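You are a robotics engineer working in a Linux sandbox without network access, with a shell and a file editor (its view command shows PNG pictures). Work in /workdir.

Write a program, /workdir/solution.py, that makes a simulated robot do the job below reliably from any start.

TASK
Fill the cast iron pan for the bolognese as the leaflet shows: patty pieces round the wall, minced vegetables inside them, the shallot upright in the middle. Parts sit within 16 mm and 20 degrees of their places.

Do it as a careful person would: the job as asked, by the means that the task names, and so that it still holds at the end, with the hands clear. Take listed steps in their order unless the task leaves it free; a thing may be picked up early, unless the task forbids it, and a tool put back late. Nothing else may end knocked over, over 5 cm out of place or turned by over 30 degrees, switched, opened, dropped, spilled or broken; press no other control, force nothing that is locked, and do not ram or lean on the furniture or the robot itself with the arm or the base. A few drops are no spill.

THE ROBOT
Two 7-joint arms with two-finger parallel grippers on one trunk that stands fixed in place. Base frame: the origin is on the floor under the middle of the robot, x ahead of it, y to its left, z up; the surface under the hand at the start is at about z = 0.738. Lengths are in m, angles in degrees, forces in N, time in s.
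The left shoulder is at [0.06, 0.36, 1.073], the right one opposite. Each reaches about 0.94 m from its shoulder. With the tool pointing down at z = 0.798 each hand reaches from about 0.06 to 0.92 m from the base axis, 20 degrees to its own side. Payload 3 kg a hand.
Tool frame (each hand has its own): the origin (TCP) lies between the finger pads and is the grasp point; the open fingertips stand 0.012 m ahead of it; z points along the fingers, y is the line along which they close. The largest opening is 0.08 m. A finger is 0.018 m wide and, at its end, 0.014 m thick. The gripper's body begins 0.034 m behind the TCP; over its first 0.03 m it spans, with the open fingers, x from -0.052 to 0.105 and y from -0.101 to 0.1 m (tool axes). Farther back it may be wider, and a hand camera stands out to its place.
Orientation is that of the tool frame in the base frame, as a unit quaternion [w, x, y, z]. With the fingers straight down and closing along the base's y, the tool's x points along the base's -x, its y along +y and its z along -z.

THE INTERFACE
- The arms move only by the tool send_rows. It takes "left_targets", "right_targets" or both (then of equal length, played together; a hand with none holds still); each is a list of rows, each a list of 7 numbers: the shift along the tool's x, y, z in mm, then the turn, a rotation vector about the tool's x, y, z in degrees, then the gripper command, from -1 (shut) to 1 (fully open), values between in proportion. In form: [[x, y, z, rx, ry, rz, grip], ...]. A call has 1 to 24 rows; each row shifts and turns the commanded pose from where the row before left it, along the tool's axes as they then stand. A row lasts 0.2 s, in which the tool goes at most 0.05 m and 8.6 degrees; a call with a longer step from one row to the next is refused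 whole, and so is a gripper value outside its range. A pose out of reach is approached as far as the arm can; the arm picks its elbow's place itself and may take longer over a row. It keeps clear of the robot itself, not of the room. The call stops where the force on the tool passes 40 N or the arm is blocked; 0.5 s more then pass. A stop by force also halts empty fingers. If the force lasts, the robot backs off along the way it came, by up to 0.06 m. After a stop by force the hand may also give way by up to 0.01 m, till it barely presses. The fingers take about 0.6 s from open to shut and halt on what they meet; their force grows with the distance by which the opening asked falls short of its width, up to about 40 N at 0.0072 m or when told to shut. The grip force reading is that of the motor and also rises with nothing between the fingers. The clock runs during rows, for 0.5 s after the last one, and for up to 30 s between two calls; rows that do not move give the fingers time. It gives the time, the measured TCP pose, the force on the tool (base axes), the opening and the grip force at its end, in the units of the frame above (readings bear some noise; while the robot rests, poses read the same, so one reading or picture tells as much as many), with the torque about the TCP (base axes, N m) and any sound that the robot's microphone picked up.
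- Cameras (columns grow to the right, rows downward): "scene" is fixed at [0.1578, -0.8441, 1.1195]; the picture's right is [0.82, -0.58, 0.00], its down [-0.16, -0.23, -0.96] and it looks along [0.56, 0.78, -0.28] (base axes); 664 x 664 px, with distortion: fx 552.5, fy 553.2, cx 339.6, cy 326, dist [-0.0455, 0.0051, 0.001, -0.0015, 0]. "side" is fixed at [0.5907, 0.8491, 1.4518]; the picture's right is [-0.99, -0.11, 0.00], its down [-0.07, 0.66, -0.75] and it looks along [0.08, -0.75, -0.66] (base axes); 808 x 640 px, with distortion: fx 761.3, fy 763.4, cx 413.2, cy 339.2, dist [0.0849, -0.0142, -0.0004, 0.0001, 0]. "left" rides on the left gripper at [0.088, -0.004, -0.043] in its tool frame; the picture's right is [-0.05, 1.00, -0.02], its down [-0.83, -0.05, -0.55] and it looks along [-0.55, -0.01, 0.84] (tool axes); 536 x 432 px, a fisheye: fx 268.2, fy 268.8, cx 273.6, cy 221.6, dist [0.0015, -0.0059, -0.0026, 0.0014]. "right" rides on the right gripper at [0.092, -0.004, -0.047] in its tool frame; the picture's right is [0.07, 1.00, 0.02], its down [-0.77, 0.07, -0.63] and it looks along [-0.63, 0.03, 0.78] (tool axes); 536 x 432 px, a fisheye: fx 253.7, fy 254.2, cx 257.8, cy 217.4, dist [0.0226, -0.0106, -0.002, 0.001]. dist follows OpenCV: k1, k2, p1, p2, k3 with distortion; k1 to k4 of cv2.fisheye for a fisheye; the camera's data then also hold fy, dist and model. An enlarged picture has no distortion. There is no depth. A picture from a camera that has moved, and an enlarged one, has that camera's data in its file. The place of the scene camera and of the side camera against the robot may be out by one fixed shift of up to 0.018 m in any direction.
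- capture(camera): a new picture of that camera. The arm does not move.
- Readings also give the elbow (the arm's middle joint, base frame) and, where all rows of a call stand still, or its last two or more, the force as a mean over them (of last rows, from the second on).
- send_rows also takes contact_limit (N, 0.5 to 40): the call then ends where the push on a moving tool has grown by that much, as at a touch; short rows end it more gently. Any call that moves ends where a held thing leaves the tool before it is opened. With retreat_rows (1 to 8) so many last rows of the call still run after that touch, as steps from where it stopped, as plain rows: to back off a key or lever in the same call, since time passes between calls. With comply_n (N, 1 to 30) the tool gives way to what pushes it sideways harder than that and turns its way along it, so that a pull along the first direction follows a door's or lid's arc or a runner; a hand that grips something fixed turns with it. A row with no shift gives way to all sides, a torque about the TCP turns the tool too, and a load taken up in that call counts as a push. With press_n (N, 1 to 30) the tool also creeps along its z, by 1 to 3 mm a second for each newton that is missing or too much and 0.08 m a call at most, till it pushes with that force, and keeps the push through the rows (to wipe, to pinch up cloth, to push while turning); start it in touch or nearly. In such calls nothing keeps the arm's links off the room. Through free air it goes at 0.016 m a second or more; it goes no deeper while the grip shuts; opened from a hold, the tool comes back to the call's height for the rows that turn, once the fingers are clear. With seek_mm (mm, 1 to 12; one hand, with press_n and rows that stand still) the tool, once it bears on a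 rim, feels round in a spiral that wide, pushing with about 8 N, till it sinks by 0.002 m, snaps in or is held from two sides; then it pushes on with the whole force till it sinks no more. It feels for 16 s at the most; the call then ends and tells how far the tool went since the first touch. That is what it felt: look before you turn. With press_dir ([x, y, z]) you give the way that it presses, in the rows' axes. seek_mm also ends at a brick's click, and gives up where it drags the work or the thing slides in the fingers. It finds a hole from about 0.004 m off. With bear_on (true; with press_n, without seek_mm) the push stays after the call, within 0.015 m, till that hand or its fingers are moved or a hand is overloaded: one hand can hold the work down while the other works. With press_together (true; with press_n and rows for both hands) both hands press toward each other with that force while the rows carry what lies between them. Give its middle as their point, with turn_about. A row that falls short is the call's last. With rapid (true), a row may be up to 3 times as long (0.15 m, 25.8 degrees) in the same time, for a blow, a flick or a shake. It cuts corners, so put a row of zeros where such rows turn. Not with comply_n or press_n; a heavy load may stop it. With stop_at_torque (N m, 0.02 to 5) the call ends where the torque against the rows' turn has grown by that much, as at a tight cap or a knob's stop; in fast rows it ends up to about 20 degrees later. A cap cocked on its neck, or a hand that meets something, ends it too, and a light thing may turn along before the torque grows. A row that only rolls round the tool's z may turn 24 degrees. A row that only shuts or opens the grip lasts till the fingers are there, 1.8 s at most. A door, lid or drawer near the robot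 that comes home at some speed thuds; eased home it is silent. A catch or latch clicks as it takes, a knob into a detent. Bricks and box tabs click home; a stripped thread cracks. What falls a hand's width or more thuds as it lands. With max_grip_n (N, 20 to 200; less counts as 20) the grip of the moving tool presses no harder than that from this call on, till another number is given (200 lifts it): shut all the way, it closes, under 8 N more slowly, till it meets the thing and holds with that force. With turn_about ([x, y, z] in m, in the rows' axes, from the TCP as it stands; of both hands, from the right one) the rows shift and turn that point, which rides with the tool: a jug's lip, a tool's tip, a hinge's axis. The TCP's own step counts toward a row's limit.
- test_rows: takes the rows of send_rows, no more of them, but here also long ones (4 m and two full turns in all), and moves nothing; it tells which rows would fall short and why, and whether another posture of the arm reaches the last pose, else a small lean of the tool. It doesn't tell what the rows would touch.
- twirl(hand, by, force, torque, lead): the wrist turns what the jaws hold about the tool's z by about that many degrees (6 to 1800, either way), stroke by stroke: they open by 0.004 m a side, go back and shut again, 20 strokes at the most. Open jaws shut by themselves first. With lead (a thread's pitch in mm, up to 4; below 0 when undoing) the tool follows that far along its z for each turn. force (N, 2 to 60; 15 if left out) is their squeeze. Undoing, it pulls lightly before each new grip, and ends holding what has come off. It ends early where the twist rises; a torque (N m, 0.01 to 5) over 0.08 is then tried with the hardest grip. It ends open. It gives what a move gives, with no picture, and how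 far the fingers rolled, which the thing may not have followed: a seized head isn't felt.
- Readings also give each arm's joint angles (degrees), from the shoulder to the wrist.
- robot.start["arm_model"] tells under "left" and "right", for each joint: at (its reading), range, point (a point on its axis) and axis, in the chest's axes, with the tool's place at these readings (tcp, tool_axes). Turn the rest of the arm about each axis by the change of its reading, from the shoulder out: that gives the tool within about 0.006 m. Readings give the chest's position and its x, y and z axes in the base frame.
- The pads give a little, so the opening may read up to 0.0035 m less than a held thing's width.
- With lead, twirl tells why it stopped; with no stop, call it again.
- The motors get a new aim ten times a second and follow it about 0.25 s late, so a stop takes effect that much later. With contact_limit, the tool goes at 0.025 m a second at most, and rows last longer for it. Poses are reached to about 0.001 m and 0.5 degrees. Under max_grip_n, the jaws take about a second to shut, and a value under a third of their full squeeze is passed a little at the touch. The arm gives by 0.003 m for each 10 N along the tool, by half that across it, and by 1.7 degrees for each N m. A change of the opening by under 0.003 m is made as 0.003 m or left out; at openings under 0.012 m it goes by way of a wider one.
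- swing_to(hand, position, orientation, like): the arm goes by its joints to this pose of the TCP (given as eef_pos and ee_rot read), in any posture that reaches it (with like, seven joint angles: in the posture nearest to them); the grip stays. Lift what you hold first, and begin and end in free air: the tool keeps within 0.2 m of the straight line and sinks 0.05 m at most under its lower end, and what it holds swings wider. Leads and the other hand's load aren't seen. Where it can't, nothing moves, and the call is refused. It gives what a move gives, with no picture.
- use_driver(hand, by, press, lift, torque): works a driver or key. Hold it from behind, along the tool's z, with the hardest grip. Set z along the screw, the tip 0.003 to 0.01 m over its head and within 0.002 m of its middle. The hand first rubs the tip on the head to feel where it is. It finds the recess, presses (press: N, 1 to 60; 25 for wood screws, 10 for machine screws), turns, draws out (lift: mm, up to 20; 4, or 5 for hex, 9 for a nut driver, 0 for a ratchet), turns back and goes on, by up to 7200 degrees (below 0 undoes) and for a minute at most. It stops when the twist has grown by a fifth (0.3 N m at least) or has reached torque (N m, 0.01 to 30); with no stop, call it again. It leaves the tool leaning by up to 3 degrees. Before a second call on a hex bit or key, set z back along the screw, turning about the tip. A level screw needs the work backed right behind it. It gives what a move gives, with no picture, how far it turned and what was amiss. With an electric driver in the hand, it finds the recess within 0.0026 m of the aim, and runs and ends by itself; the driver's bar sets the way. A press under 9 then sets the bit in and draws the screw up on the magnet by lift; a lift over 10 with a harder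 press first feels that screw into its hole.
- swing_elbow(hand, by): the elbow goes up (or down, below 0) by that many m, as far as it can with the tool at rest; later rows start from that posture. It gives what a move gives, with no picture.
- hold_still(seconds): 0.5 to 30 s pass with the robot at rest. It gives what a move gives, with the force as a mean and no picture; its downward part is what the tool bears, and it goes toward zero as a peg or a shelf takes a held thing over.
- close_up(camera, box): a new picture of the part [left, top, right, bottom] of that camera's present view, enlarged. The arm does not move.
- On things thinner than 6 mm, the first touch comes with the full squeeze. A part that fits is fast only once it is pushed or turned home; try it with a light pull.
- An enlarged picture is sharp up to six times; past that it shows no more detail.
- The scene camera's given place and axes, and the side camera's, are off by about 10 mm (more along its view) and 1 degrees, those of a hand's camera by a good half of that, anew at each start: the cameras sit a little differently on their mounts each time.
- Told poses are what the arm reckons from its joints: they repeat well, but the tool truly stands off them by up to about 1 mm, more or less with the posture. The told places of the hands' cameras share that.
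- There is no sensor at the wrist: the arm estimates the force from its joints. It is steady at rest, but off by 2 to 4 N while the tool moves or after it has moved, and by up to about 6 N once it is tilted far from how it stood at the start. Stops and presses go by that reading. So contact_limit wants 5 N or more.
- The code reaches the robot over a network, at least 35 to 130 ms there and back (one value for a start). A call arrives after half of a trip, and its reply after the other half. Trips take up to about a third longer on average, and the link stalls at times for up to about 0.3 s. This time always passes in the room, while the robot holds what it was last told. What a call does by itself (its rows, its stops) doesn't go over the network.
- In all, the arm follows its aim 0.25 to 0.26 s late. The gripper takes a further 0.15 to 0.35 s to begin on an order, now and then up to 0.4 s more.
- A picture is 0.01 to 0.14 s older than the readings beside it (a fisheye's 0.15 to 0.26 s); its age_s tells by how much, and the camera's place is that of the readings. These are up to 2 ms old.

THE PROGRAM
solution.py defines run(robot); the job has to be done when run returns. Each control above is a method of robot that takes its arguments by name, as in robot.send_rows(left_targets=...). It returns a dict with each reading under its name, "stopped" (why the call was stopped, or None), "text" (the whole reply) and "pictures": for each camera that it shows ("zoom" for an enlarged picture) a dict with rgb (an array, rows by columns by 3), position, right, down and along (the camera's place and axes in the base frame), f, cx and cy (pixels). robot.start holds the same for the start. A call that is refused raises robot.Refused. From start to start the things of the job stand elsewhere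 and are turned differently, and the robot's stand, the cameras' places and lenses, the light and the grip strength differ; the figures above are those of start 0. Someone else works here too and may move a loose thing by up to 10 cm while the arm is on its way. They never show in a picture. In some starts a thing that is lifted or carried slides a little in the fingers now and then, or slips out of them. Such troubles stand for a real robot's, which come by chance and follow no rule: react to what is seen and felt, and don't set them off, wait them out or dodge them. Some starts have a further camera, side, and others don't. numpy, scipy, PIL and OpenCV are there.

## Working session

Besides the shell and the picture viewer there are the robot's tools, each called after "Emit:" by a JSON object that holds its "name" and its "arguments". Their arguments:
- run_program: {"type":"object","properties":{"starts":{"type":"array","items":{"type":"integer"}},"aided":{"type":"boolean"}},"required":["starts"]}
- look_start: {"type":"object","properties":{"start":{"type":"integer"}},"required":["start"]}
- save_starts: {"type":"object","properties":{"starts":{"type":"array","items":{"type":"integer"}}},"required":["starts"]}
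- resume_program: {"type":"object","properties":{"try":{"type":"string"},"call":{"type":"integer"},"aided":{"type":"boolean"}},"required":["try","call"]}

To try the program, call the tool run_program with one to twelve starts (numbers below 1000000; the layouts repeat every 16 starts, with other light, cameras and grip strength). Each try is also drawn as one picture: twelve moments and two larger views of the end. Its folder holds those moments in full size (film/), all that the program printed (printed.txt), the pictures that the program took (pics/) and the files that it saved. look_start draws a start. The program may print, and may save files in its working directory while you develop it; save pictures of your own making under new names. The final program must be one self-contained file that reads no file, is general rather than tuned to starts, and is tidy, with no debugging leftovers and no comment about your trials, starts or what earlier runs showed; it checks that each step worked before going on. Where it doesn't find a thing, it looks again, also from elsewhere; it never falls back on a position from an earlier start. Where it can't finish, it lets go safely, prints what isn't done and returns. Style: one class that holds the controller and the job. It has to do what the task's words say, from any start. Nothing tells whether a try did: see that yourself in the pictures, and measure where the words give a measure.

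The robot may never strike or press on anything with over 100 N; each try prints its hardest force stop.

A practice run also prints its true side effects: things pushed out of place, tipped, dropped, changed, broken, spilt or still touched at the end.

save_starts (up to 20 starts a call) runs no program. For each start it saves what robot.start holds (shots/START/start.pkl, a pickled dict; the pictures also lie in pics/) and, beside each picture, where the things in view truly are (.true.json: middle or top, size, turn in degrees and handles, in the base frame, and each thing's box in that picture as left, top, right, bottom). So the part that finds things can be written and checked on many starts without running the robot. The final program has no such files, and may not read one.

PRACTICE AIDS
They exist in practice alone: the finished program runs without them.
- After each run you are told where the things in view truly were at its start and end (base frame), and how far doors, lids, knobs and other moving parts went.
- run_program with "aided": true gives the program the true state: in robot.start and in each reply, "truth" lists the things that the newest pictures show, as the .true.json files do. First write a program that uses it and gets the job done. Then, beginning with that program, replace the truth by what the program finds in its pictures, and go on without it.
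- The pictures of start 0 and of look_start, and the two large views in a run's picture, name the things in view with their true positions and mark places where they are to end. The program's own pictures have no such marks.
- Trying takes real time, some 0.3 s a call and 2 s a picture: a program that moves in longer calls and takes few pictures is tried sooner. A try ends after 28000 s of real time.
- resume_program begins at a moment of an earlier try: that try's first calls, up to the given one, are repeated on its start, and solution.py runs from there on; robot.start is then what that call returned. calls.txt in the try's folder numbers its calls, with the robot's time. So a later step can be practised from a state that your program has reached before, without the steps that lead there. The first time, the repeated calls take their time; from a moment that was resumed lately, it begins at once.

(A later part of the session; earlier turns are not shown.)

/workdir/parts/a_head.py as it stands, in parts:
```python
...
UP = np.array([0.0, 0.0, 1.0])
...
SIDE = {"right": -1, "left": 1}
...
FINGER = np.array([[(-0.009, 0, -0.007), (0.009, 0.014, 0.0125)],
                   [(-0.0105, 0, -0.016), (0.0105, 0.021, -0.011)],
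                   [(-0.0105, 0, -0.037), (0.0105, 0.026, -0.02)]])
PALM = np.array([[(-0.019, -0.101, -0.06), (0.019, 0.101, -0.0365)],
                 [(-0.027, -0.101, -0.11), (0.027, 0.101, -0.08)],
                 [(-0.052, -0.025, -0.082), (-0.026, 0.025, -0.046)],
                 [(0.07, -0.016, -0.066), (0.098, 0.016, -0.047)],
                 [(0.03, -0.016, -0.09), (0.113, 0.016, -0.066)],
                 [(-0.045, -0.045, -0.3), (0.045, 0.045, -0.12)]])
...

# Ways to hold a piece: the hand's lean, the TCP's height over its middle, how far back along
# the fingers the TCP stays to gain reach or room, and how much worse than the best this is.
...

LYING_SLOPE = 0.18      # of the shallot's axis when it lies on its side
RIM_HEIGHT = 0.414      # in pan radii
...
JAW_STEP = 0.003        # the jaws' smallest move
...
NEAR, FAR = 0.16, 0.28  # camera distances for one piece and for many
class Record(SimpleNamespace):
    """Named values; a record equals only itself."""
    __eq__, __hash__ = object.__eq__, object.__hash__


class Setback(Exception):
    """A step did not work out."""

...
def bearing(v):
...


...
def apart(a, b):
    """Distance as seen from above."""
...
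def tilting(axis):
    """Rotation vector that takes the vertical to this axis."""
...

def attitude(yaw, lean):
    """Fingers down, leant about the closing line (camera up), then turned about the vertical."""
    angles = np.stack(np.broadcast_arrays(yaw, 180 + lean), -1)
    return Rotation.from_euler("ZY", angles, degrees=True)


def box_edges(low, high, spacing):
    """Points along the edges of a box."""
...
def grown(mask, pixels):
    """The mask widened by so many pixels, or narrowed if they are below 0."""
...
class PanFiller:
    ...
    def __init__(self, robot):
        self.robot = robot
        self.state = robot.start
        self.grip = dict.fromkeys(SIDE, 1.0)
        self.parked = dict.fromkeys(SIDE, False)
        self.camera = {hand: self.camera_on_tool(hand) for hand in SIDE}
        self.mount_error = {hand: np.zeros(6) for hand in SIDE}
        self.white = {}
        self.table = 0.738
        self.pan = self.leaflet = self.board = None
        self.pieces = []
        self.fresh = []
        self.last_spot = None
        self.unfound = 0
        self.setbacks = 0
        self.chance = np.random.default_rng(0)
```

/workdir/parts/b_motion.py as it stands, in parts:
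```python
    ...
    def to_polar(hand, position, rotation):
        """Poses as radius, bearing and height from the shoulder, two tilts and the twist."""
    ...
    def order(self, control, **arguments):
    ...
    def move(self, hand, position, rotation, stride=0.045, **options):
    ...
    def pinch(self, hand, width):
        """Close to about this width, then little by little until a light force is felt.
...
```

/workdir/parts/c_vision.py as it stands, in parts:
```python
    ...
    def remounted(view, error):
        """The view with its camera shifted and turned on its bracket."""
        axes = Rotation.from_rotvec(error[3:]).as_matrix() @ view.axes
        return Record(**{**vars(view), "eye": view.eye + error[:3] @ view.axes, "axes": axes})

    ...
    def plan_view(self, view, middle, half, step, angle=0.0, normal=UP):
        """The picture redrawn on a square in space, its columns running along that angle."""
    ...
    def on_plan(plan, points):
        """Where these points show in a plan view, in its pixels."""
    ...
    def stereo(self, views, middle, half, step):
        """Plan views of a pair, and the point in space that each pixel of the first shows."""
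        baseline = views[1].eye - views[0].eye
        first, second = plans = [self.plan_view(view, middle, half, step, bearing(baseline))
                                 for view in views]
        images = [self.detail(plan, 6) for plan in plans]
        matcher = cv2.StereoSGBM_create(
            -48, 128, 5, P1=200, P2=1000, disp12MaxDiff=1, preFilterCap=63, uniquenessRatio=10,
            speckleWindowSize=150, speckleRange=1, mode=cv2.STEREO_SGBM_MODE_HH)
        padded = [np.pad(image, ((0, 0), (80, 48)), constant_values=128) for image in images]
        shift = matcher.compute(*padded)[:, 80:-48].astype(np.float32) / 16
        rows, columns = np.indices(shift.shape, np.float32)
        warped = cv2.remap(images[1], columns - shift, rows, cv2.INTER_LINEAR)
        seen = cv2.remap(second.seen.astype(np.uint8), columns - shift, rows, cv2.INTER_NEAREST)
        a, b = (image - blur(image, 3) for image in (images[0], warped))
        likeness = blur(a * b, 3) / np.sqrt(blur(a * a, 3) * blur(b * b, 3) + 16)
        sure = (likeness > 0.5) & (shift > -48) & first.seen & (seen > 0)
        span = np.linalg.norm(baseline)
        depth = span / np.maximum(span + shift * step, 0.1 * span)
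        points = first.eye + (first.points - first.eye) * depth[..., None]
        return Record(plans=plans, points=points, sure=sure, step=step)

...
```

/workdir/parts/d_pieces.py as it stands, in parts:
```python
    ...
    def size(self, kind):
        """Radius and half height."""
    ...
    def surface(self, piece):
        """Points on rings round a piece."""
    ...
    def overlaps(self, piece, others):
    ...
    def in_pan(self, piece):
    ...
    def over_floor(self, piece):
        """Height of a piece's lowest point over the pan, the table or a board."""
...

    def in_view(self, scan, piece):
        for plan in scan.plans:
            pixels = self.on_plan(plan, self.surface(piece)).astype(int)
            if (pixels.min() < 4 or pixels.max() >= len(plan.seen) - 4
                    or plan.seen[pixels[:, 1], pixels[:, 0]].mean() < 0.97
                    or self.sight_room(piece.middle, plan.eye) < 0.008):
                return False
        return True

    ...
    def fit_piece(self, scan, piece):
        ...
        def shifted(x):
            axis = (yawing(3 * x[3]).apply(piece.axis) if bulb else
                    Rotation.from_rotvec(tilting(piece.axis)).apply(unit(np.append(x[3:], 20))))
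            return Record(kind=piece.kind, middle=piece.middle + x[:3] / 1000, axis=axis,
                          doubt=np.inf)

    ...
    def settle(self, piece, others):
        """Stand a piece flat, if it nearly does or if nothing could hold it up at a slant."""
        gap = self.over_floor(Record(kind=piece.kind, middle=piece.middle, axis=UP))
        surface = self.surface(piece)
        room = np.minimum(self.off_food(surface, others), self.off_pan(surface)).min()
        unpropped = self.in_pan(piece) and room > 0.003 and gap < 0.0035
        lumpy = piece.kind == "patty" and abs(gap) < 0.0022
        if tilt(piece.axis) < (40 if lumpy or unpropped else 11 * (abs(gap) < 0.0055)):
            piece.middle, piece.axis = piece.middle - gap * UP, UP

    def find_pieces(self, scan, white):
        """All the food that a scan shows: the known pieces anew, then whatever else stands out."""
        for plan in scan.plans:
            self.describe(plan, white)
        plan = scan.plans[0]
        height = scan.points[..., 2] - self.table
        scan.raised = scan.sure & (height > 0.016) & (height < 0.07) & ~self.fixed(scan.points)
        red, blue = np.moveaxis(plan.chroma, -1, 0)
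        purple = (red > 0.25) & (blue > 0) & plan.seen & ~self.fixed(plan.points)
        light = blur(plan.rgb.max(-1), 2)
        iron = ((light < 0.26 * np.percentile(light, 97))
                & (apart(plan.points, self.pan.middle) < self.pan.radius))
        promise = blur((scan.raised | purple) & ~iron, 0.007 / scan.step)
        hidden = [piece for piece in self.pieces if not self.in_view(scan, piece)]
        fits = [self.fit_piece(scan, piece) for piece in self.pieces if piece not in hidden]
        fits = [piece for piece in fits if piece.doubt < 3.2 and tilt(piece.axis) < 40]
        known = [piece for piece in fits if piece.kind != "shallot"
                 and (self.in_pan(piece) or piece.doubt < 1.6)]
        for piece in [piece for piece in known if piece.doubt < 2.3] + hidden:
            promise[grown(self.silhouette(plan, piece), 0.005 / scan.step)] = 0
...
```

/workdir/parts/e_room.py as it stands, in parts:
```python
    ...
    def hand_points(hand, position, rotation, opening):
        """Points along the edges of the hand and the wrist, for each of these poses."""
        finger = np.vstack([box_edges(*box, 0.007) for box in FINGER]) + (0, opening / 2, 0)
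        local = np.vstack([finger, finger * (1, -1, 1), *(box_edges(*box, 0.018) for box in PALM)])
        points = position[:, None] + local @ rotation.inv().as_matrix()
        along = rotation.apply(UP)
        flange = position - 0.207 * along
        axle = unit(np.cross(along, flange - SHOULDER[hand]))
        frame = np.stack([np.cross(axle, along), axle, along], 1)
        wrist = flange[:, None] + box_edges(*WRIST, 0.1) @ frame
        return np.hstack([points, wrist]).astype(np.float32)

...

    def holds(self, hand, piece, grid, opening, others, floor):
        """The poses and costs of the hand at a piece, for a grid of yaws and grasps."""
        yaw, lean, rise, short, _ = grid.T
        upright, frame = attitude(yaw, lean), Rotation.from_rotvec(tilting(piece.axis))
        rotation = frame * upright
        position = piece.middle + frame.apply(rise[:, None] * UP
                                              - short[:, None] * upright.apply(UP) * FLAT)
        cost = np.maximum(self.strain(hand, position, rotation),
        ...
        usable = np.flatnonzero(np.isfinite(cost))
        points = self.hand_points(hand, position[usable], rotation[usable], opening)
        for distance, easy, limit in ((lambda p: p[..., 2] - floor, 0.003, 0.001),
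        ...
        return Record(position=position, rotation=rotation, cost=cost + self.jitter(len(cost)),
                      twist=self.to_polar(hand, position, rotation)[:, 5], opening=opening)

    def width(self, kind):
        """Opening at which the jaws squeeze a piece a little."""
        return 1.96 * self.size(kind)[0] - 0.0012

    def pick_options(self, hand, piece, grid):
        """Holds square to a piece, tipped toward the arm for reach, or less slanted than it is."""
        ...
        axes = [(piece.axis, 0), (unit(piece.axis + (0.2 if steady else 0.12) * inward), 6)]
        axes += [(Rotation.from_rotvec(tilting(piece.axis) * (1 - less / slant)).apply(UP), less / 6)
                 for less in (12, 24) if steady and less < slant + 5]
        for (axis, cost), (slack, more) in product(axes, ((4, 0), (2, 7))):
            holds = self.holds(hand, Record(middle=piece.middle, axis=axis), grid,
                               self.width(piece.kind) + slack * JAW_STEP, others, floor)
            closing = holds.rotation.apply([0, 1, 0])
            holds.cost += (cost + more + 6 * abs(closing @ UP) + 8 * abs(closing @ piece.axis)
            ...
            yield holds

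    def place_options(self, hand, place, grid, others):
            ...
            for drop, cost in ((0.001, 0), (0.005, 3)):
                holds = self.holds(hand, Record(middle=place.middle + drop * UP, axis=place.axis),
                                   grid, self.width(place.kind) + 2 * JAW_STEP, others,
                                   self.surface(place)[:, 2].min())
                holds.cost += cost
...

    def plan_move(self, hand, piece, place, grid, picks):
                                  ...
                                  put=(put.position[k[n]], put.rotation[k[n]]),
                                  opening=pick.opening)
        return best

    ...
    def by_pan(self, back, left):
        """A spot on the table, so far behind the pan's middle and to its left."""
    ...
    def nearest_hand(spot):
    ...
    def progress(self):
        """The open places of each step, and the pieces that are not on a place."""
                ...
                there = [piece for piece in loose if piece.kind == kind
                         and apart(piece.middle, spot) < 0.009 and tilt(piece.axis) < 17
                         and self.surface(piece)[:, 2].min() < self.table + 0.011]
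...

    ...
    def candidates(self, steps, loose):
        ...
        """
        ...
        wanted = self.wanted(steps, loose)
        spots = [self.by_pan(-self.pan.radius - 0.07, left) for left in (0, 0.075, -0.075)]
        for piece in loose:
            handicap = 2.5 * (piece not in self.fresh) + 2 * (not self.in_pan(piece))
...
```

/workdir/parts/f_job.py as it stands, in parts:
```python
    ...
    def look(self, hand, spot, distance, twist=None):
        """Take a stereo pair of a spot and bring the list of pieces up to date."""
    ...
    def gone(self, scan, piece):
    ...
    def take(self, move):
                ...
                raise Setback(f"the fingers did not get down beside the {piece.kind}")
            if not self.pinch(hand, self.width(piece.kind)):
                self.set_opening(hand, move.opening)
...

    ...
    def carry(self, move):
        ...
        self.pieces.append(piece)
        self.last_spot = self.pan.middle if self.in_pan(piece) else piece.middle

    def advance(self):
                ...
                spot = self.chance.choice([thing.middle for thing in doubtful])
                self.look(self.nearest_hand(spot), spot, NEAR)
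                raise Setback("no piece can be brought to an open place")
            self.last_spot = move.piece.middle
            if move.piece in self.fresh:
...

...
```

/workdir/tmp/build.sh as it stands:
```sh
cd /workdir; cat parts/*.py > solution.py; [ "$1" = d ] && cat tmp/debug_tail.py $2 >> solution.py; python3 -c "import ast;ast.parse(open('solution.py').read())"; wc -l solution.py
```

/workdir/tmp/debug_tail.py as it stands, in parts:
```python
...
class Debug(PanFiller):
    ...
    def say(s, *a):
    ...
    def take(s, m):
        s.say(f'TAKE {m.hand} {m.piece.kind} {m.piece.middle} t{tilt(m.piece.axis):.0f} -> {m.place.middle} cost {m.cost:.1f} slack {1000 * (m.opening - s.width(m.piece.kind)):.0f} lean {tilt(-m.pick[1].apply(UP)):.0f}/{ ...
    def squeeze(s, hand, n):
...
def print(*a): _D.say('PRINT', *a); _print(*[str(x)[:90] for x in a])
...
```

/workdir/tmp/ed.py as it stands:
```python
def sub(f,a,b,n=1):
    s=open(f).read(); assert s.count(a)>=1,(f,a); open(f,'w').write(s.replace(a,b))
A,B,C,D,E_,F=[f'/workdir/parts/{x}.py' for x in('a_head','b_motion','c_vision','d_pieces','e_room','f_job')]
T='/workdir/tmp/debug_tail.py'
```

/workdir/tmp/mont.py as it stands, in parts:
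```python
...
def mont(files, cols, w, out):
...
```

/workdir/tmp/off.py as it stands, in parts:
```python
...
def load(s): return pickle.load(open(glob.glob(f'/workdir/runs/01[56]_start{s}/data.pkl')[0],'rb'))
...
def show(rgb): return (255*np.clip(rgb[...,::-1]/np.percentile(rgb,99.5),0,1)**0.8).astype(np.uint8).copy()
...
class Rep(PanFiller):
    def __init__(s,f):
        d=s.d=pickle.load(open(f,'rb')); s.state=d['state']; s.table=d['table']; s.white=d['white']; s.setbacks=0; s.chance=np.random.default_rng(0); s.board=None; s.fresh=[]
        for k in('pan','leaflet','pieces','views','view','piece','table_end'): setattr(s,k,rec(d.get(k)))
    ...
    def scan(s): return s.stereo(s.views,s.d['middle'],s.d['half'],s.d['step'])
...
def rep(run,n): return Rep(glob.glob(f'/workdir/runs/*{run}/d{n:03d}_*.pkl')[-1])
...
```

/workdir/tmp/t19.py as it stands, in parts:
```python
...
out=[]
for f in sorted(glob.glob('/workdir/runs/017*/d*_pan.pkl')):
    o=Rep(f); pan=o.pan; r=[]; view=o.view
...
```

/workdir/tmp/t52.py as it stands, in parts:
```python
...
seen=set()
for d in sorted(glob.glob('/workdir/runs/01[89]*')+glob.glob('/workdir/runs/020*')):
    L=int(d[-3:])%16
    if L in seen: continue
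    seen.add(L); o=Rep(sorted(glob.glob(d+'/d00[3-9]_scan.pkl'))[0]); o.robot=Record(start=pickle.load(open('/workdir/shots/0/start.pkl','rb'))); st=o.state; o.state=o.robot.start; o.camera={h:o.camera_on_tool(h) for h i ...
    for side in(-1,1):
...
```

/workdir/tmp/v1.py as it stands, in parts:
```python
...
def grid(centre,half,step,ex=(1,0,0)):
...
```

View /workdir/tmp/a.png

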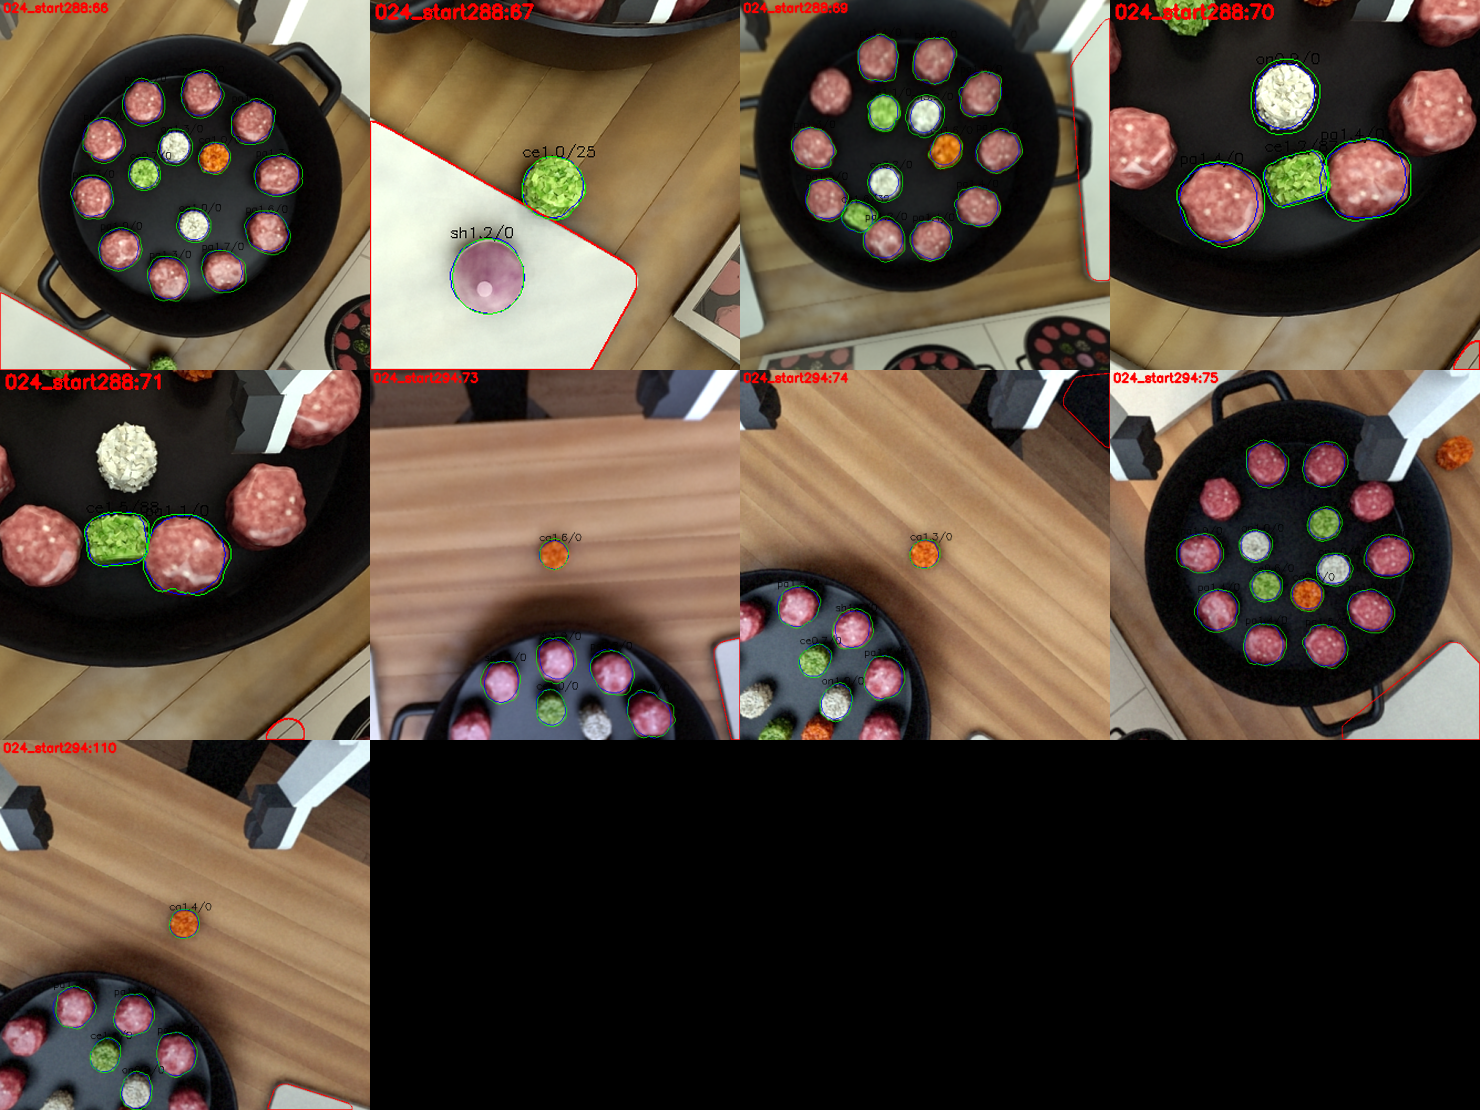

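```bash
cd /workdir; grep -h -c "" /dev/null; grep "PRINT" runs/0{17,18,19,20,24}*/log.txt | sed 's/log.txt:\[[0-9]*\] PRINT//; s/runs\///' | grep -v "is filled" | sort | uniq -c | cut -c1-140 | grep "slip\|under\|feel\|get down"; echo; grep -B3 "slipped" runs/0{17,18,19,20}*/log.txt | cut -c1-190; echo; python3 - <<'E'
import re,glob,numpy as np
a=[]
for f in glob.glob('/workdir/runs/02[04]*/log.txt')+glob.glob('/workdir/runs/019*/log.txt'):
    for l in open(f):
        if 'CARRY' in l:
            v=re.findall(r'([\d.]+):([\d.]+)(m?)',l)
            if v: a.append(float(v[-1][1]))
print(len(a),np.percentile(a,[0,1,5,25,50,75,95,100]))
E
```

```text
0
      2 018_start208/ Trying again: the carrot slipped from the fingers
      1 018_start210/ Trying again: the celery slipped from the fingers
      1 019_start237/ Trying again: the fingers did not get down beside the patty
      3 020_start260/ Trying again: the fingers did not feel the patty
      1 024_start288/ Trying again: the celery slipped from the fingers

runs/018_start208/log.txt-[1017] CREEP [-1.1  1.8 32.6] [ 0.1 -0.4  0.2] 0.2 [-0.9, 0.5, 0.3]
runs/018_start208/log.txt-[1025] PINCH 30.0 39.0:0.1 36.0:0.0 33.3:0.1 30.7:1.6 30.7:1.9m True
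runs/018_start208/log.txt-[1042] CARRY 30.2:0.0 30.2:0.0m 30.2:0.0 30.2:0.1m 30.2:0.0 30.2:0.0m
runs/018_start208/log.txt:[1042] PRINT Trying again: the carrot slipped from the fingers
--
runs/018_start208/log.txt-[1067] CREEP [-1.1  1.1 33.2] [0.1 0.6 0.4] 0.3 [-0.7, 1.9, -0.8]
runs/018_start208/log.txt-[1076] PINCH 30.0 39.0:0.1 36.0:0.1 33.3:0.5 30.7:1.6 31.0:2.0m True
runs/018_start208/log.txt-[1092] CARRY 30.2:0.1 30.2:0.0m 30.2:0.0 30.2:0.1m 30.2:0.1 30.2:0.1m
runs/018_start208/log.txt:[1092] PRINT Trying again: the carrot slipped from the fingers
--
runs/018_start210/log.txt-[926] PINCH 29.5 38.7:0.0 35.8:0.1 32.6:0.0 30.1:0.9 30.1:0.9m True
runs/018_start210/log.txt-[951] CREEP [-0.4  0.3 28. ] [0.8 0.6 0.5] 0.4 [-1.1, -0.2, 0.0]
runs/018_start210/log.txt-[956] CARRY 30.1:0.6 30.1:0.9m 30.1:0.5 30.1:0.4m 30.1:0.3 30.1:0.8m
runs/018_start210/log.txt:[956] PRINT Trying again: the celery slipped from the fingers

590 [0.1 1.  1.2 1.5 1.8 2.4 3.3 4.5]grep: runs/017*/log.txt: No such file or directory
grep: runs/017*/log.txt: No such file or directory
```

```bash
cd /workdir/tmp; export OMP_NUM_THREADS=1 OPENBLAS_NUM_THREADS=1; cp -r ../parts ../parts_024; python3 - <<'E'
import json,glob,numpy as np
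for n in (0,1,2,3):
    T=json.load(open(glob.glob(f'/workdir/shots/{n}/pics/*scene*.true.json')[0]))
    T=T if isinstance(T,list) else list(T.values())[0]
    if n==0: print(T[1])
    R=min(T[0]['size'][:2])/2
    print(n,[np.round(np.array(t['size'])/R/2,3).tolist() for t in T[10:14]])
E
python3 - <<'E'
from ed import *
s=open(A).read(); a=s.index('# Ways to hold a piece'); b=s.index('LYING_SLOPE')
s=s[:a]+'''# Ways to hold a piece: the hand's lean from its axis, its roll (90 takes it by the faces), the
# TCP's height over its middle, how far back along the fingers the TCP stays to gain reach or
# room, and how much worse than the best this is.
LEANS, REACHING = range(-36, 67, 6), (-36, -30, -24, *range(24, 79, 6))
GRASPS = [(lean, 0, rise, short, cost + (lean / 25) ** 2)
          for leans, rise, short, cost in (
              (LEANS, 0.006, 0, 0), (LEANS, 0.0095, 0, 0.8), (LEANS, 0.0125, 0, 6),
              (REACHING, 0.006, 0.012, 3), (REACHING, 0.0095, 0.012, 5),
              ((72, 78), 0.002, 0.016, 8), ((72, 78), 0.002, 0.019, 16))
          for lean in leans] + [(90, roll, 0, 0.009, 0) for roll in (-90, 90)]

'''+s[b:]; open(A,'w').write(s)
sub(A,'''def attitude(yaw, lean):
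    """Fingers down, leant about the closing line (camera up), then turned about the vertical."""
    angles = np.stack(np.broadcast_arrays(yaw, 180 + lean), -1)
    return Rotation.from_euler("ZY", angles, degrees=True)''','''def attitude(yaw, lean, roll=0):
    """Fingers down, rolled, leant forward (camera up), then turned about the vertical."""
    angles = np.stack(np.broadcast_arrays(yaw, 180 + lean, roll), -1)
    return Rotation.from_euler("ZYZ", angles, degrees=True)''')
sub(E_,'''        finger = np.vstack([box_edges(*box, 0.007) for box in FINGER]) + (0, opening / 2, 0)
        local = np.vstack([finger, finger * (1, -1, 1), *(box_edges(*box, 0.018) for box in PALM)])
        points = position[:, None] + local @ rotation.inv().as_matrix()
''','''        finger = np.vstack([box_edges(*box, 0.007) for box in FINGER])
        finger = finger + np.reshape(opening, (-1, 1, 1)) * (0, 0.5, 0)
        palm = np.vstack([box_edges(*box, 0.018) for box in PALM])
        points = [position[:, None] + part @ rotation.inv().as_matrix()
                  for part in (finger, finger * (1, -1, 1), palm)]
''')
sub(E_,"np.hstack([points, wrist])","np.hstack([*points, wrist])")
sub(E_,'''    def holds(self, hand, piece, grid, opening, others, floor):
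        """The poses and costs of the hand at a piece, for a grid of yaws and grasps."""
        yaw, lean, rise, short, _ = grid.T
        upright, frame = attitude(yaw, lean), Rotation.from_rotvec(tilting(piece.axis))
''','''    def holds(self, hand, piece, grid, slack, others, floor):
        """The poses and costs of the hand at a piece, for a grid of yaws and grasps.

        The jaws stand so many steps wider than the width at which they squeeze it a little.
        """
        yaw, lean, roll, rise, short, _ = grid.T
        radius, half = self.size(piece.kind)
        width = 1.96 * np.where(roll, half, radius) - 0.0012
        opening = width + slack * JAW_STEP
        upright, frame = attitude(yaw, lean, roll), Rotation.from_rotvec(tilting(piece.axis))
''')
sub(E_,"position[usable], rotation[usable], opening)","position[usable], rotation[usable], opening[usable])")
sub(E_,'''                      twist=self.to_polar(hand, position, rotation)[:, 5], opening=opening)

    def width(self, kind):
        """Opening at which the jaws squeeze a piece a little."""
        return 1.96 * self.size(kind)[0] - 0.0012
''','''                      twist=self.to_polar(hand, position, rotation)[:, 5], width=width,
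                      opening=opening)
''')
sub(E_,'''        axes += [(Rotation.from_rotvec(tilting(piece.axis) * (1 - less / slant)).apply(UP), less / 6)
                 for less in (12, 24) if steady and less < slant + 5]''','''        axes += [(Rotation.from_rotvec(tilting(piece.axis) * (1 - by / slant)).apply(UP), by / 6)
                 for by in (12, 24) if steady and by < slant + 5]''')
sub(E_,'''            holds = self.holds(hand, Record(middle=piece.middle, axis=axis), grid,
                               self.width(piece.kind) + slack * JAW_STEP, others, floor)
''','''            holds = self.holds(hand, piece.but(axis=axis), grid, slack, others, floor)
''')
sub(E_,'''                holds = self.holds(hand, Record(middle=place.middle + drop * UP, axis=place.axis),
                                   grid, self.width(place.kind) + 2 * JAW_STEP, others,
                                   self.surface(place)[:, 2].min())''','''                holds = self.holds(hand, place.but(middle=place.middle + drop * UP), grid, 2,
                                   others, self.surface(place)[:, 2].min())''')
sub(E_,"opening=pick.opening)","width=pick.width[i[n]], opening=pick.opening[i[n]])")
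sub(F,"self.pinch(hand, self.width(piece.kind))","self.pinch(hand, move.width)")
sub(A,'''    __eq__, __hash__ = object.__eq__, object.__hash__
''','''    __eq__, __hash__ = object.__eq__, object.__hash__

    def but(self, **changes):
        return Record(**{**vars(self), **changes})
''')
sub(C,'''        return Record(**{**vars(view), "eye": view.eye + error[:3] @ view.axes, "axes": axes})''','''        return view.but(eye=view.eye + error[:3] @ view.axes, axes=axes)''')
sub(D,"self.over_floor(Record(kind=piece.kind, middle=piece.middle, axis=UP))","self.over_floor(piece.but(axis=UP))")
sub(D,'''            return Record(kind=piece.kind, middle=piece.middle + x[:3] / 1000, axis=axis,
                          doubt=np.inf)''','''            return piece.but(middle=piece.middle + x[:3] / 1000, axis=axis, doubt=np.inf)''')
sub(T,"(m.opening - s.width(m.piece.kind))","(m.opening - m.width)")
# the pan's content is judged only from looks into it
sub(C,"return Record(plans=plans, points=points, sure=sure, step=step)","return Record(plans=plans, points=points, sure=sure, step=step, middle=middle)")
sub(D,'''    def in_view(self, scan, piece):
''','''    def in_view(self, scan, piece):
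        """Whether both views show all of a piece; seen from aside, the pan glares too much."""
        if self.in_pan(piece) and not self.in_pan(scan):
            return False
''')
sub(D,'''        iron = ((light < 0.26 * np.percentile(light, 97))
''','''        iron = (((light < 0.26 * np.percentile(light, 97)) | (not self.in_pan(scan)))
''')
sub(F,"        self.last_spot = self.pan.middle if self.in_pan(piece) else piece.middle\n","        self.last_spot = self.pan.middle\n")
E
grep -n "self.width" ../parts/*.py; cat t28.py; python3 t28.py 024_start288:71 024_start288:72
```

```text
from off import *
for a in sys.argv[1:]:
    run,n=a.split(':'); o=rep(run,int(n)); sc=o.scan(); f=o.find_pieces(sc,o.white[o.hand])
    o.pieces=f+[p for p in o.pieces if not o.overlaps(p,f) and not o.gone(sc,p)]; o.fresh=f; o.board=o.find_board(sc.plans[0]) if sc.step<0.0007 else None
    st,lo=o.progress()
    if not st: print(a,'done'); continue
    t=time.time(); m=o.next_move(st,lo); print(a,len(o.pieces),f'{time.time()-t:.1f}s',end=' ')
    print('none' if np.isinf(m.cost) else f'{m.hand} {m.piece.kind} {m.piece.middle} t{tilt(m.piece.axis):.0f} -> {m.place.middle} cost {m.cost:.1f} slack {1000*(m.opening-o.width(m.piece.kind)):.0f} lean {tilt(-m.pick[1].apply(UP)):.0f}/{tilt(-m.put[1].apply(UP)):.0f} off {1000*(m.pick[0]-m.piece.middle)}')
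024_start288:71 17 8.5s none
024_start288:72 17 8.4s Traceback (most recent call last):
  File "<stdin>", line 5, in <module>
TypeError: 'float' object is not subscriptable
Traceback (most recent call last):
  File "/workdir/tmp/t28.py", line 8, in <module>
    print('none' if np.isinf(m.cost) else f'{m.hand} {m.piece.kind} {m.piece.middle} t{tilt(m.piece.axis):.0f} -> {m.place.middle} cost {m.cost:.1f} slack {1000*(m.opening-o.width(m.piece.kind)):.0f} lean {tilt(-m.pick[1].apply(UP)):.0f}/{tilt(-m.put[1].apply(UP)):.0f} off {1000*(m.pick[0]-m.piece.middle)}')
                                                                                                                                                                            ^^^^^^^
AttributeError: 'Rep' object has no attribute 'width'
```

```bash
cd /workdir/tmp; export OMP_NUM_THREADS=1 OPENBLAS_NUM_THREADS=1; sed -i 's/m.opening-o.width(m.piece.kind)/m.opening-m.width/' t28.py t15.py; python3 t28.py 024_start288:70 024_start288:72 024_start288:73; cat > t53.py <<'E'
from off import *
for n in (70,71,72):
    o=rep('024_start288',n); sc=o.scan(); f=o.find_pieces(sc,o.white[o.hand])
    o.pieces=f+[p for p in o.pieces if not o.overlaps(p,f) and not o.gone(sc,p)]
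    grid=np.array([(y,*g) for y in range(0,360,10) for g in GRASPS])
    for p in o.progress()[1]:
        if not o.in_pan(p): continue
        for h in SIDE:
            H=list(o.pick_options(h,p,grid)); c=np.min([x.cost for x in H],0); k=np.argsort(c)[:3]
            print(n,p.kind,p.axis,h,np.isfinite(c).sum(),[(grid[j,:5].tolist(),round(c[j],1)) for j in k if np.isfinite(c[j])])
E
python3 t53.py; python3 - <<'E'
import json,glob,numpy as np
for n in (0,1,2,3):
    T=json.load(open(glob.glob(f'/workdir/shots/{n}/pics/*scene*.true.json')[0]))
    T=[v for v in T.values() if isinstance(v,list) and v and isinstance(v[0],dict)][0]
    R=min(T[0]['size'][:2])/2
    print(n,[np.round(np.array(t['size'])/R/2,3).tolist() for t in T[9:14]])
E
```

```text
024_start288:70 17 8.4s none
024_start288:72 17 8.2s left celery [0.78 0.05 0.76] t89 -> [0.5  0.11 0.75] cost 57.0 slack 12 lean 4/55 off [-0.19  0.19  8.98]
024_start288:73 17 8.2s none
70 patty [0. 0. 1.] right 0 []
70 patty [0. 0. 1.] left 0 []
70 celery [0.9  0.44 0.05] right 7 [([200.0, 90.0, 90.0, 0.0, 0.009], np.float64(24.6)), ([210.0, 90.0, 90.0, 0.0, 0.009], np.float64(25.3)), ([200.0, 90.0, -90.0, 0.0, 0.009], np.float64(26.0))]
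70 celery [0.9  0.44 0.05] left 3 [([210.0, 90.0, -90.0, 0.0, 0.009], np.float64(18.0)), ([200.0, 90.0, -90.0, 0.0, 0.009], np.float64(20.1)), ([220.0, 90.0, -90.0, 0.0, 0.009], np.float64(22.6))]
71 patty [0. 0. 1.] right 0 []
71 patty [0. 0. 1.] left 0 []
71 celery [0.93 0.37 0.04] right 6 [([200.0, 90.0, 90.0, 0.0, 0.009], np.float64(25.2)), ([210.0, 90.0, 90.0, 0.0, 0.009], np.float64(25.8)), ([200.0, 90.0, -90.0, 0.0, 0.009], np.float64(26.1))]
71 celery [0.93 0.37 0.04] left 2 [([200.0, 90.0, -90.0, 0.0, 0.009], np.float64(16.9)), ([210.0, 90.0, -90.0, 0.0, 0.009], np.float64(19.8))]
72 patty [0. 0. 1.] right 0 []
72 patty [0. 0. 1.] left 0 []
72 celery [0.89 0.45 0.01] right 7 [([210.0, 90.0, 90.0, 0.0, 0.009], np.float64(21.0)), ([210.0, 90.0, -90.0, 0.0, 0.009], np.float64(21.9)), ([200.0, 90.0, 90.0, 0.0, 0.009], np.float64(22.6))]
72 celery [0.89 0.45 0.01] left 3 [([210.0, 90.0, -90.0, 0.0, 0.009], np.float64(18.1)), ([200.0, 90.0, -90.0, 0.0, 0.009], np.float64(20.7)), ([220.0, 90.0, -90.0, 0.0, 0.009], np.float64(25.6))]
0 [[0.144, 0.144, 0.081], [0.144, 0.144, 0.081], [0.107, 0.107, 0.074], [0.107, 0.107, 0.074], [0.107, 0.107, 0.074]]
1 [[0.143, 0.143, 0.083], [0.143, 0.143, 0.083], [0.106, 0.106, 0.076], [0.106, 0.106, 0.076], [0.106, 0.106, 0.076]]
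2 [[0.143, 0.143, 0.082], [0.143, 0.143, 0.082], [0.106, 0.106, 0.075], [0.106, 0.106, 0.075], [0.106, 0.106, 0.075]]
3 [[0.142, 0.142, 0.082], [0.142, 0.142, 0.082], [0.107, 0.107, 0.075], [0.107, 0.107, 0.075], [0.107, 0.107, 0.075]]
```

```bash
cd /workdir/tmp; export OMP_NUM_THREADS=1 OPENBLAS_NUM_THREADS=1; cat > t54.py <<'E'
# plan view of the table before the pan, with candidate spots
from off import *
seen=set(); ims=[]
for d in sorted(glob.glob('/workdir/runs/01[89]*')+glob.glob('/workdir/runs/02[04]*'))[::-1]:
    L=int(d[-3:])%16
    if L in seen: continue
    seen.add(L); o=Rep(sorted(glob.glob(d+'/d00[3-9]_scan.pkl'))[0]); acc=0; w=1e-9
    for f in sorted(glob.glob(d+'/d00[2-9]_scan.pkl'))+sorted(glob.glob(d+'/d*_pan.pkl'))[:8]:
        q=Rep(f)
        for v in (q.views or [q.view]):
            pl=o.plan_view(v,o.by_pan(-0.15,0)+(o.table+0.005)*UP,0.3,0.0017,bearing(o.leaflet.axes[0])); s=grown(pl.seen,-8)[...,None]*(5 if q.views else 0.2); acc=acc+s*pl.rgb; w=w+s
    im=show(acc/w)
    for b,l in((0.07,0),(0.07,0.075),(0.07,-0.075),(0.09,0.11),(0.09,-0.11),(0.12,0)):
        cv2.circle(im,tuple(o.on_plan(pl,o.by_pan(-o.pan.radius-b,l)+(o.table+0.005)*UP).astype(int).tolist()),10,(0,255,0),1)
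    cv2.putText(im,str(L),(4,16),0,0.55,(0,0,255),2); ims.append(im)
mont(ims,4,300,'a.png')
E
python3 t54.py
```

```text
(no output)
```

View /workdir/tmp/a.png

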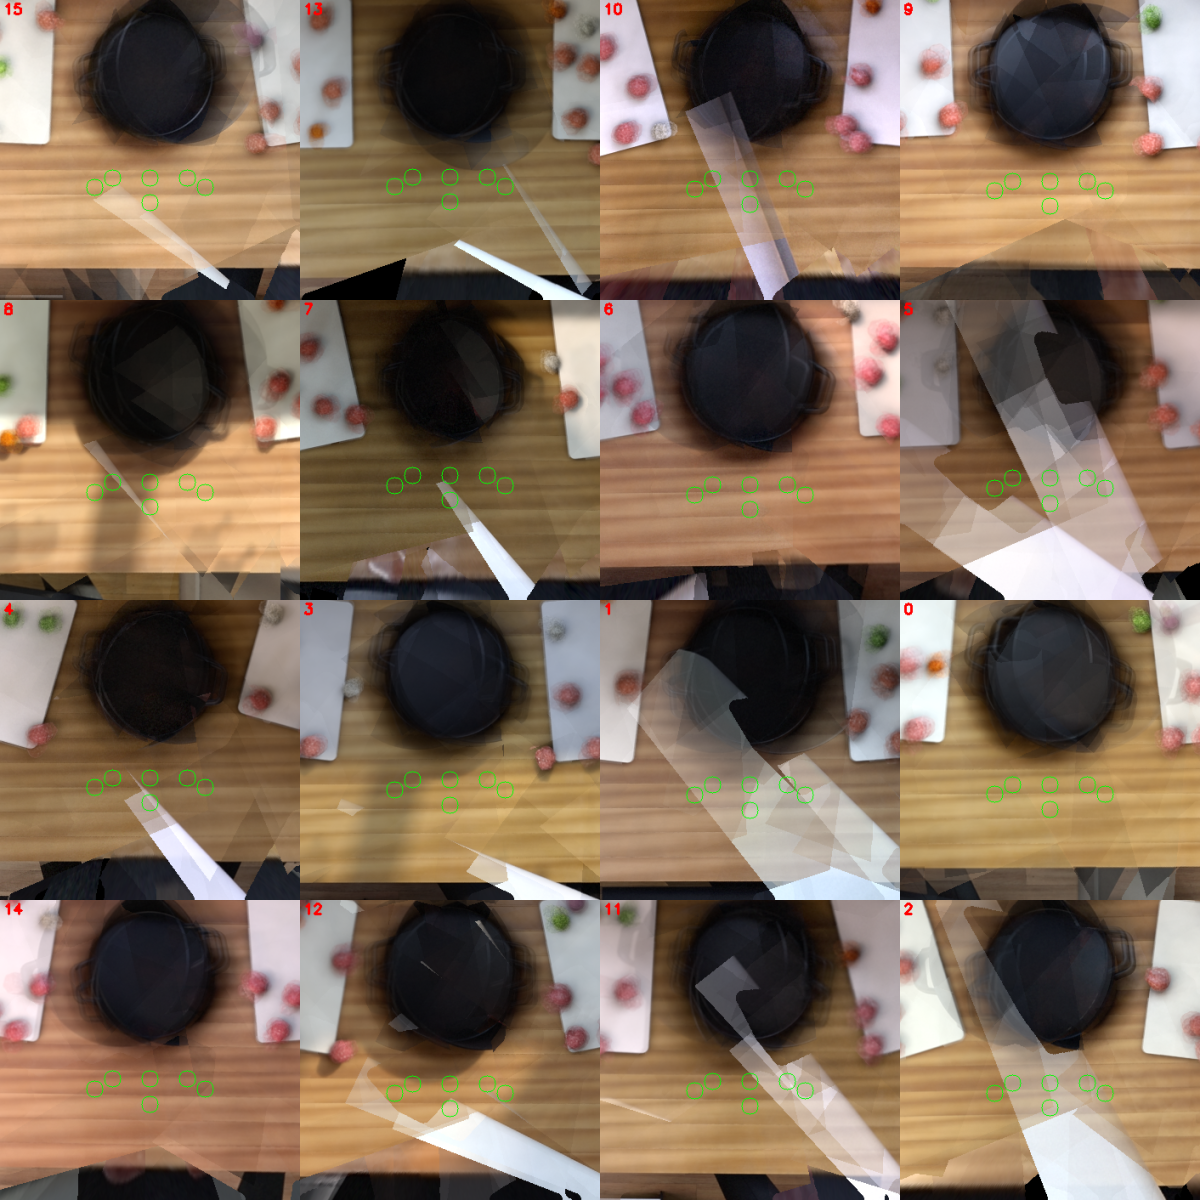

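```bash
cd /workdir/tmp; export OMP_NUM_THREADS=1 OPENBLAS_NUM_THREADS=1; python3 - <<'E'
from ed import *
sub(E_,'''        spots = [self.by_pan(-self.pan.radius - 0.07, left) for left in (0, 0.075, -0.075)]
''','''        spots = [self.by_pan(-self.pan.radius - before, left)
                 for before, left in ((0.07, 0), (0.09, 0.11), (0.09, -0.11))]
''')
sub(E_,"apart(piece.middle, spot) < 0.009 and","apart(piece.middle, spot) < self.leeway and")
sub(A,"        self.unfound = 0\n","        self.leeway = 0.009\n        self.unfound = 0\n")
sub(F,'''                self.look(self.nearest_hand(spot), spot, NEAR)
                raise''','''                self.look(self.nearest_hand(spot), spot, NEAR)
                self.leeway = min(self.leeway + 0.002, 0.015)
                raise''')
E
python3 t28.py 024_start288:70 024_start288:71 024_start288:73 024_start294:70
cat > drop_tail.py <<'E'


class Dropper(Debug):
    count, armed, dice = 0, False, None
    def carry(s, m):
        if s.dice is None:
            s.dice = np.random.default_rng(int(1e7 * s.pan.middle[0])); s.when = {s.dice.integers(4, 9), s.dice.integers(10, 15), s.dice.integers(16, 21)}
        s.count += 1; s.armed = s.count in s.when
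        try: super().carry(m)
        finally: s.armed = False
    def send(s, hand, steps, **o):
        if s.armed and 6 < len(steps) <= 24:
            s.armed = False; k = s.dice.integers(0, len(steps) - 3); g = s.grip[hand]; s.grip[hand] = g + 0.15; s.say('DROP', k, len(steps))
            s.order(s.robot.send_rows, **{hand + '_targets': [[*map(float, r), g + 0.15 * (i >= k)] for i, r in enumerate(steps)]}); return s.state['stopped']
        return super().send(hand, steps, **o)
Debug = Dropper
E
python3 mkres.py 024_start288 71
```

```text
1477 solution.py
024_start288 648 1008.5Traceback (most recent call last):
  File "/workdir/tmp/t28.py", line 5, in <module>
    st,lo=o.progress()
          ~~~~~~~~~~^^
  File "<string>", line 1076, in progress
AttributeError: 'Rep' object has no attribute 'leeway'
```

```bash
cd /workdir/tmp; export OMP_NUM_THREADS=1 OPENBLAS_NUM_THREADS=1; sed -i 's/s.setbacks=0;/s.setbacks=0; s.leeway=0.009;/' off.py; python3 t28.py 024_start288:70 024_start288:71 024_start288:73 024_start294:70
```

```text
024_start288:70 17 8.8s left celery [0.78 0.05 0.76] t87 -> [0.49 0.15 0.75] cost 57.6 slack 12 lean 6/55 off [-0.52 -0.05  8.97]
024_start288:71 17 8.9s left celery [0.78 0.05 0.76] t88 -> [0.49 0.15 0.75] cost 56.7 slack 12 lean 5/50 off [-0.4   0.1   8.98]
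024_start288:73 17 9.0s left celery [0.78 0.05 0.76] t86 -> [0.49 0.15 0.75] cost 57.5 slack 12 lean 8/50 off [-0.74  0.29  8.95]
024_start294:70 17 4.2s left carrot [0.92 0.18 0.75] t0 -> [0.45 0.01 0.75] cost 26.5 slack 12 lean 42/42 off [ 0.   0.  12.5]
```

Emit:
{"name": "resume_program", "arguments": {"try": "024_start288", "call": 648}}

```text
start 288: the program ran to its end; ended at 1413 s after 239 calls; force stops 0; side effects: none; picture: runs/025_start288/film.png
truly, at the start (base frame, m): cast iron pan middle [0.706, 0.001, 0.768], turned -88.0 degrees; patty piece middle [0.676, -0.286, 0.76], turned 136.0 degrees; patty piece middle [0.632, 0.413, 0.755], turned -105.0 degrees; patty piece middle [0.55, -0.251, 0.76], turned -131.0 degrees; patty piece middle [0.641, 0.331, 0.76], turned 45.0 degrees; patty piece middle [0.822, -0.355, 0.76], turned 151.0 degrees; patty piece middle [0.624, 0.263, 0.76], turned -9.0 degrees; patty piece middle [0.783, -0.475, 0.75], turned -161.0 degrees; patty piece middle [0.739, 0.45, 0.76], turned 69.0 degrees; patty piece middle [0.682, -0.412, 0.76], turned -92.0 degrees; patty piece middle [0.731, 0.291, 0.76], turned -134.0 degrees; minced carrot portion middle [0.684, -0.232, 0.759], turned -32.0 degrees; minced celery portion middle [0.915, 0.314, 0.759], turned -111.0 degrees; minced onion portion middle [0.607, -0.419, 0.759], turned -65.0 degrees; minced carrot portion middle [0.923, 0.416, 0.754], turned 1.0 degrees; minced celery portion middle [0.838, 0.167, 0.753], turned 89.0 degrees
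truly, at the end (base frame, m): cast iron pan middle [0.706, 0.001, 0.768], turned -88.0 degrees; patty piece middle [0.768, -0.081, 0.755], turned 155.0 degrees; patty piece middle [0.601, 0.029, 0.755], turned -114.0 degrees; patty piece middle [0.642, -0.087, 0.755], turned -121.0 degrees; patty piece middle [0.803, 0.035, 0.755], turned -26.0 degrees; patty piece middle [0.604, -0.034, 0.755], turned -89.0 degrees; patty piece middle [0.704, 0.101, 0.755], turned -29.0 degrees; patty piece middle [0.805, -0.03, 0.755], turned -111.0 degrees; patty piece middle [0.641, 0.084, 0.755], turned 70.0 degrees; patty piece middle [0.706, -0.106, 0.755], turned -72.0 degrees; patty piece middle [0.76, 0.089, 0.755], turned -157.0 degrees; minced carrot portion middle [0.705, -0.046, 0.754], turned -23.0 degrees; minced celery portion middle [0.662, 0.023, 0.754], turned 9.0 degrees; minced onion portion middle [0.665, -0.023, 0.754], turned -26.0 degrees; minced carrot portion middle [0.703, 0.048, 0.754], turned 82.0 degrees; minced celery portion middle [0.744, -0.019, 0.754], turned -124.0 degrees
The pan is filled.
```

```bash
cd /workdir; grep "TAKE\|PINCH\|PRINT" runs/025_start288/log.txt | cut -c1-170; sh tmp/build.sh d tmp/drop_tail.py
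```

```text
[1024] TAKE left celery [0.779 0.051 0.757] t87 -> [0.486 0.148 0.754] cost 56.5 slack 12 lean 6/55 rise 9.0/6.1
[1050] PINCH 20.7 29.9:0.0 26.6:0.1 23.8:0.1 21.2:2.2 21.2:1.5m True
[1095] TAKE left patty [0.805 0.024 0.755] t0 -> [0.803 0.035 0.755] cost 13.5 slack 12 lean 25/18 rise 12.3/13.5
[1110] PINCH 40.6 49.7:0.1 46.8:0.1 43.9:0.1 41.4:2.3 41.4:2.7m True
[1170] TAKE left carrot [0.923 0.417 0.753] t28 -> [0.703 0.048 0.754] cost 16.8 slack 12 lean 30/30 rise 12.0/13.5
[1188] PINCH 30.0 38.9:0.2 36.0:0.1 33.1:0.7 31.0:2.6 31.0:2.6m True
[1230] TAKE left celery [0.483 0.15  0.753] t90 -> [0.488 0.037 0.749] cost 19.2 slack 12 lean 12/54 rise 12.7/10.5
[1262] PINCH 30.0 38.9:0.0 36.0:0.0 33.1:0.1 30.2:0.3 30.2:0.5m 29.5:1.6 29.5:1.5m True
[1298] TAKE left celery [0.488 0.037 0.749] t0 -> [ 0.745 -0.022  0.754] cost 7.0 slack 12 lean 6/6 rise 12.5/17.5
[1313] PINCH 30.0 38.9:0.0 35.6:0.1 32.8:0.0 29.9:1.5 29.9:1.2m True
[1354] TAKE left shallot [0.846 0.225 0.773] t0 -> [0.704 0.001 0.768] cost 2.2 slack 12 lean 30/30 rise 12.5/13.5
[1370] PINCH 34.3 42.8:0.0 40.0:0.1 37.1:0.1 34.9:2.7 34.9:2.8m True
[1397] PRINT The pan is filled.
1478 solution.py
```

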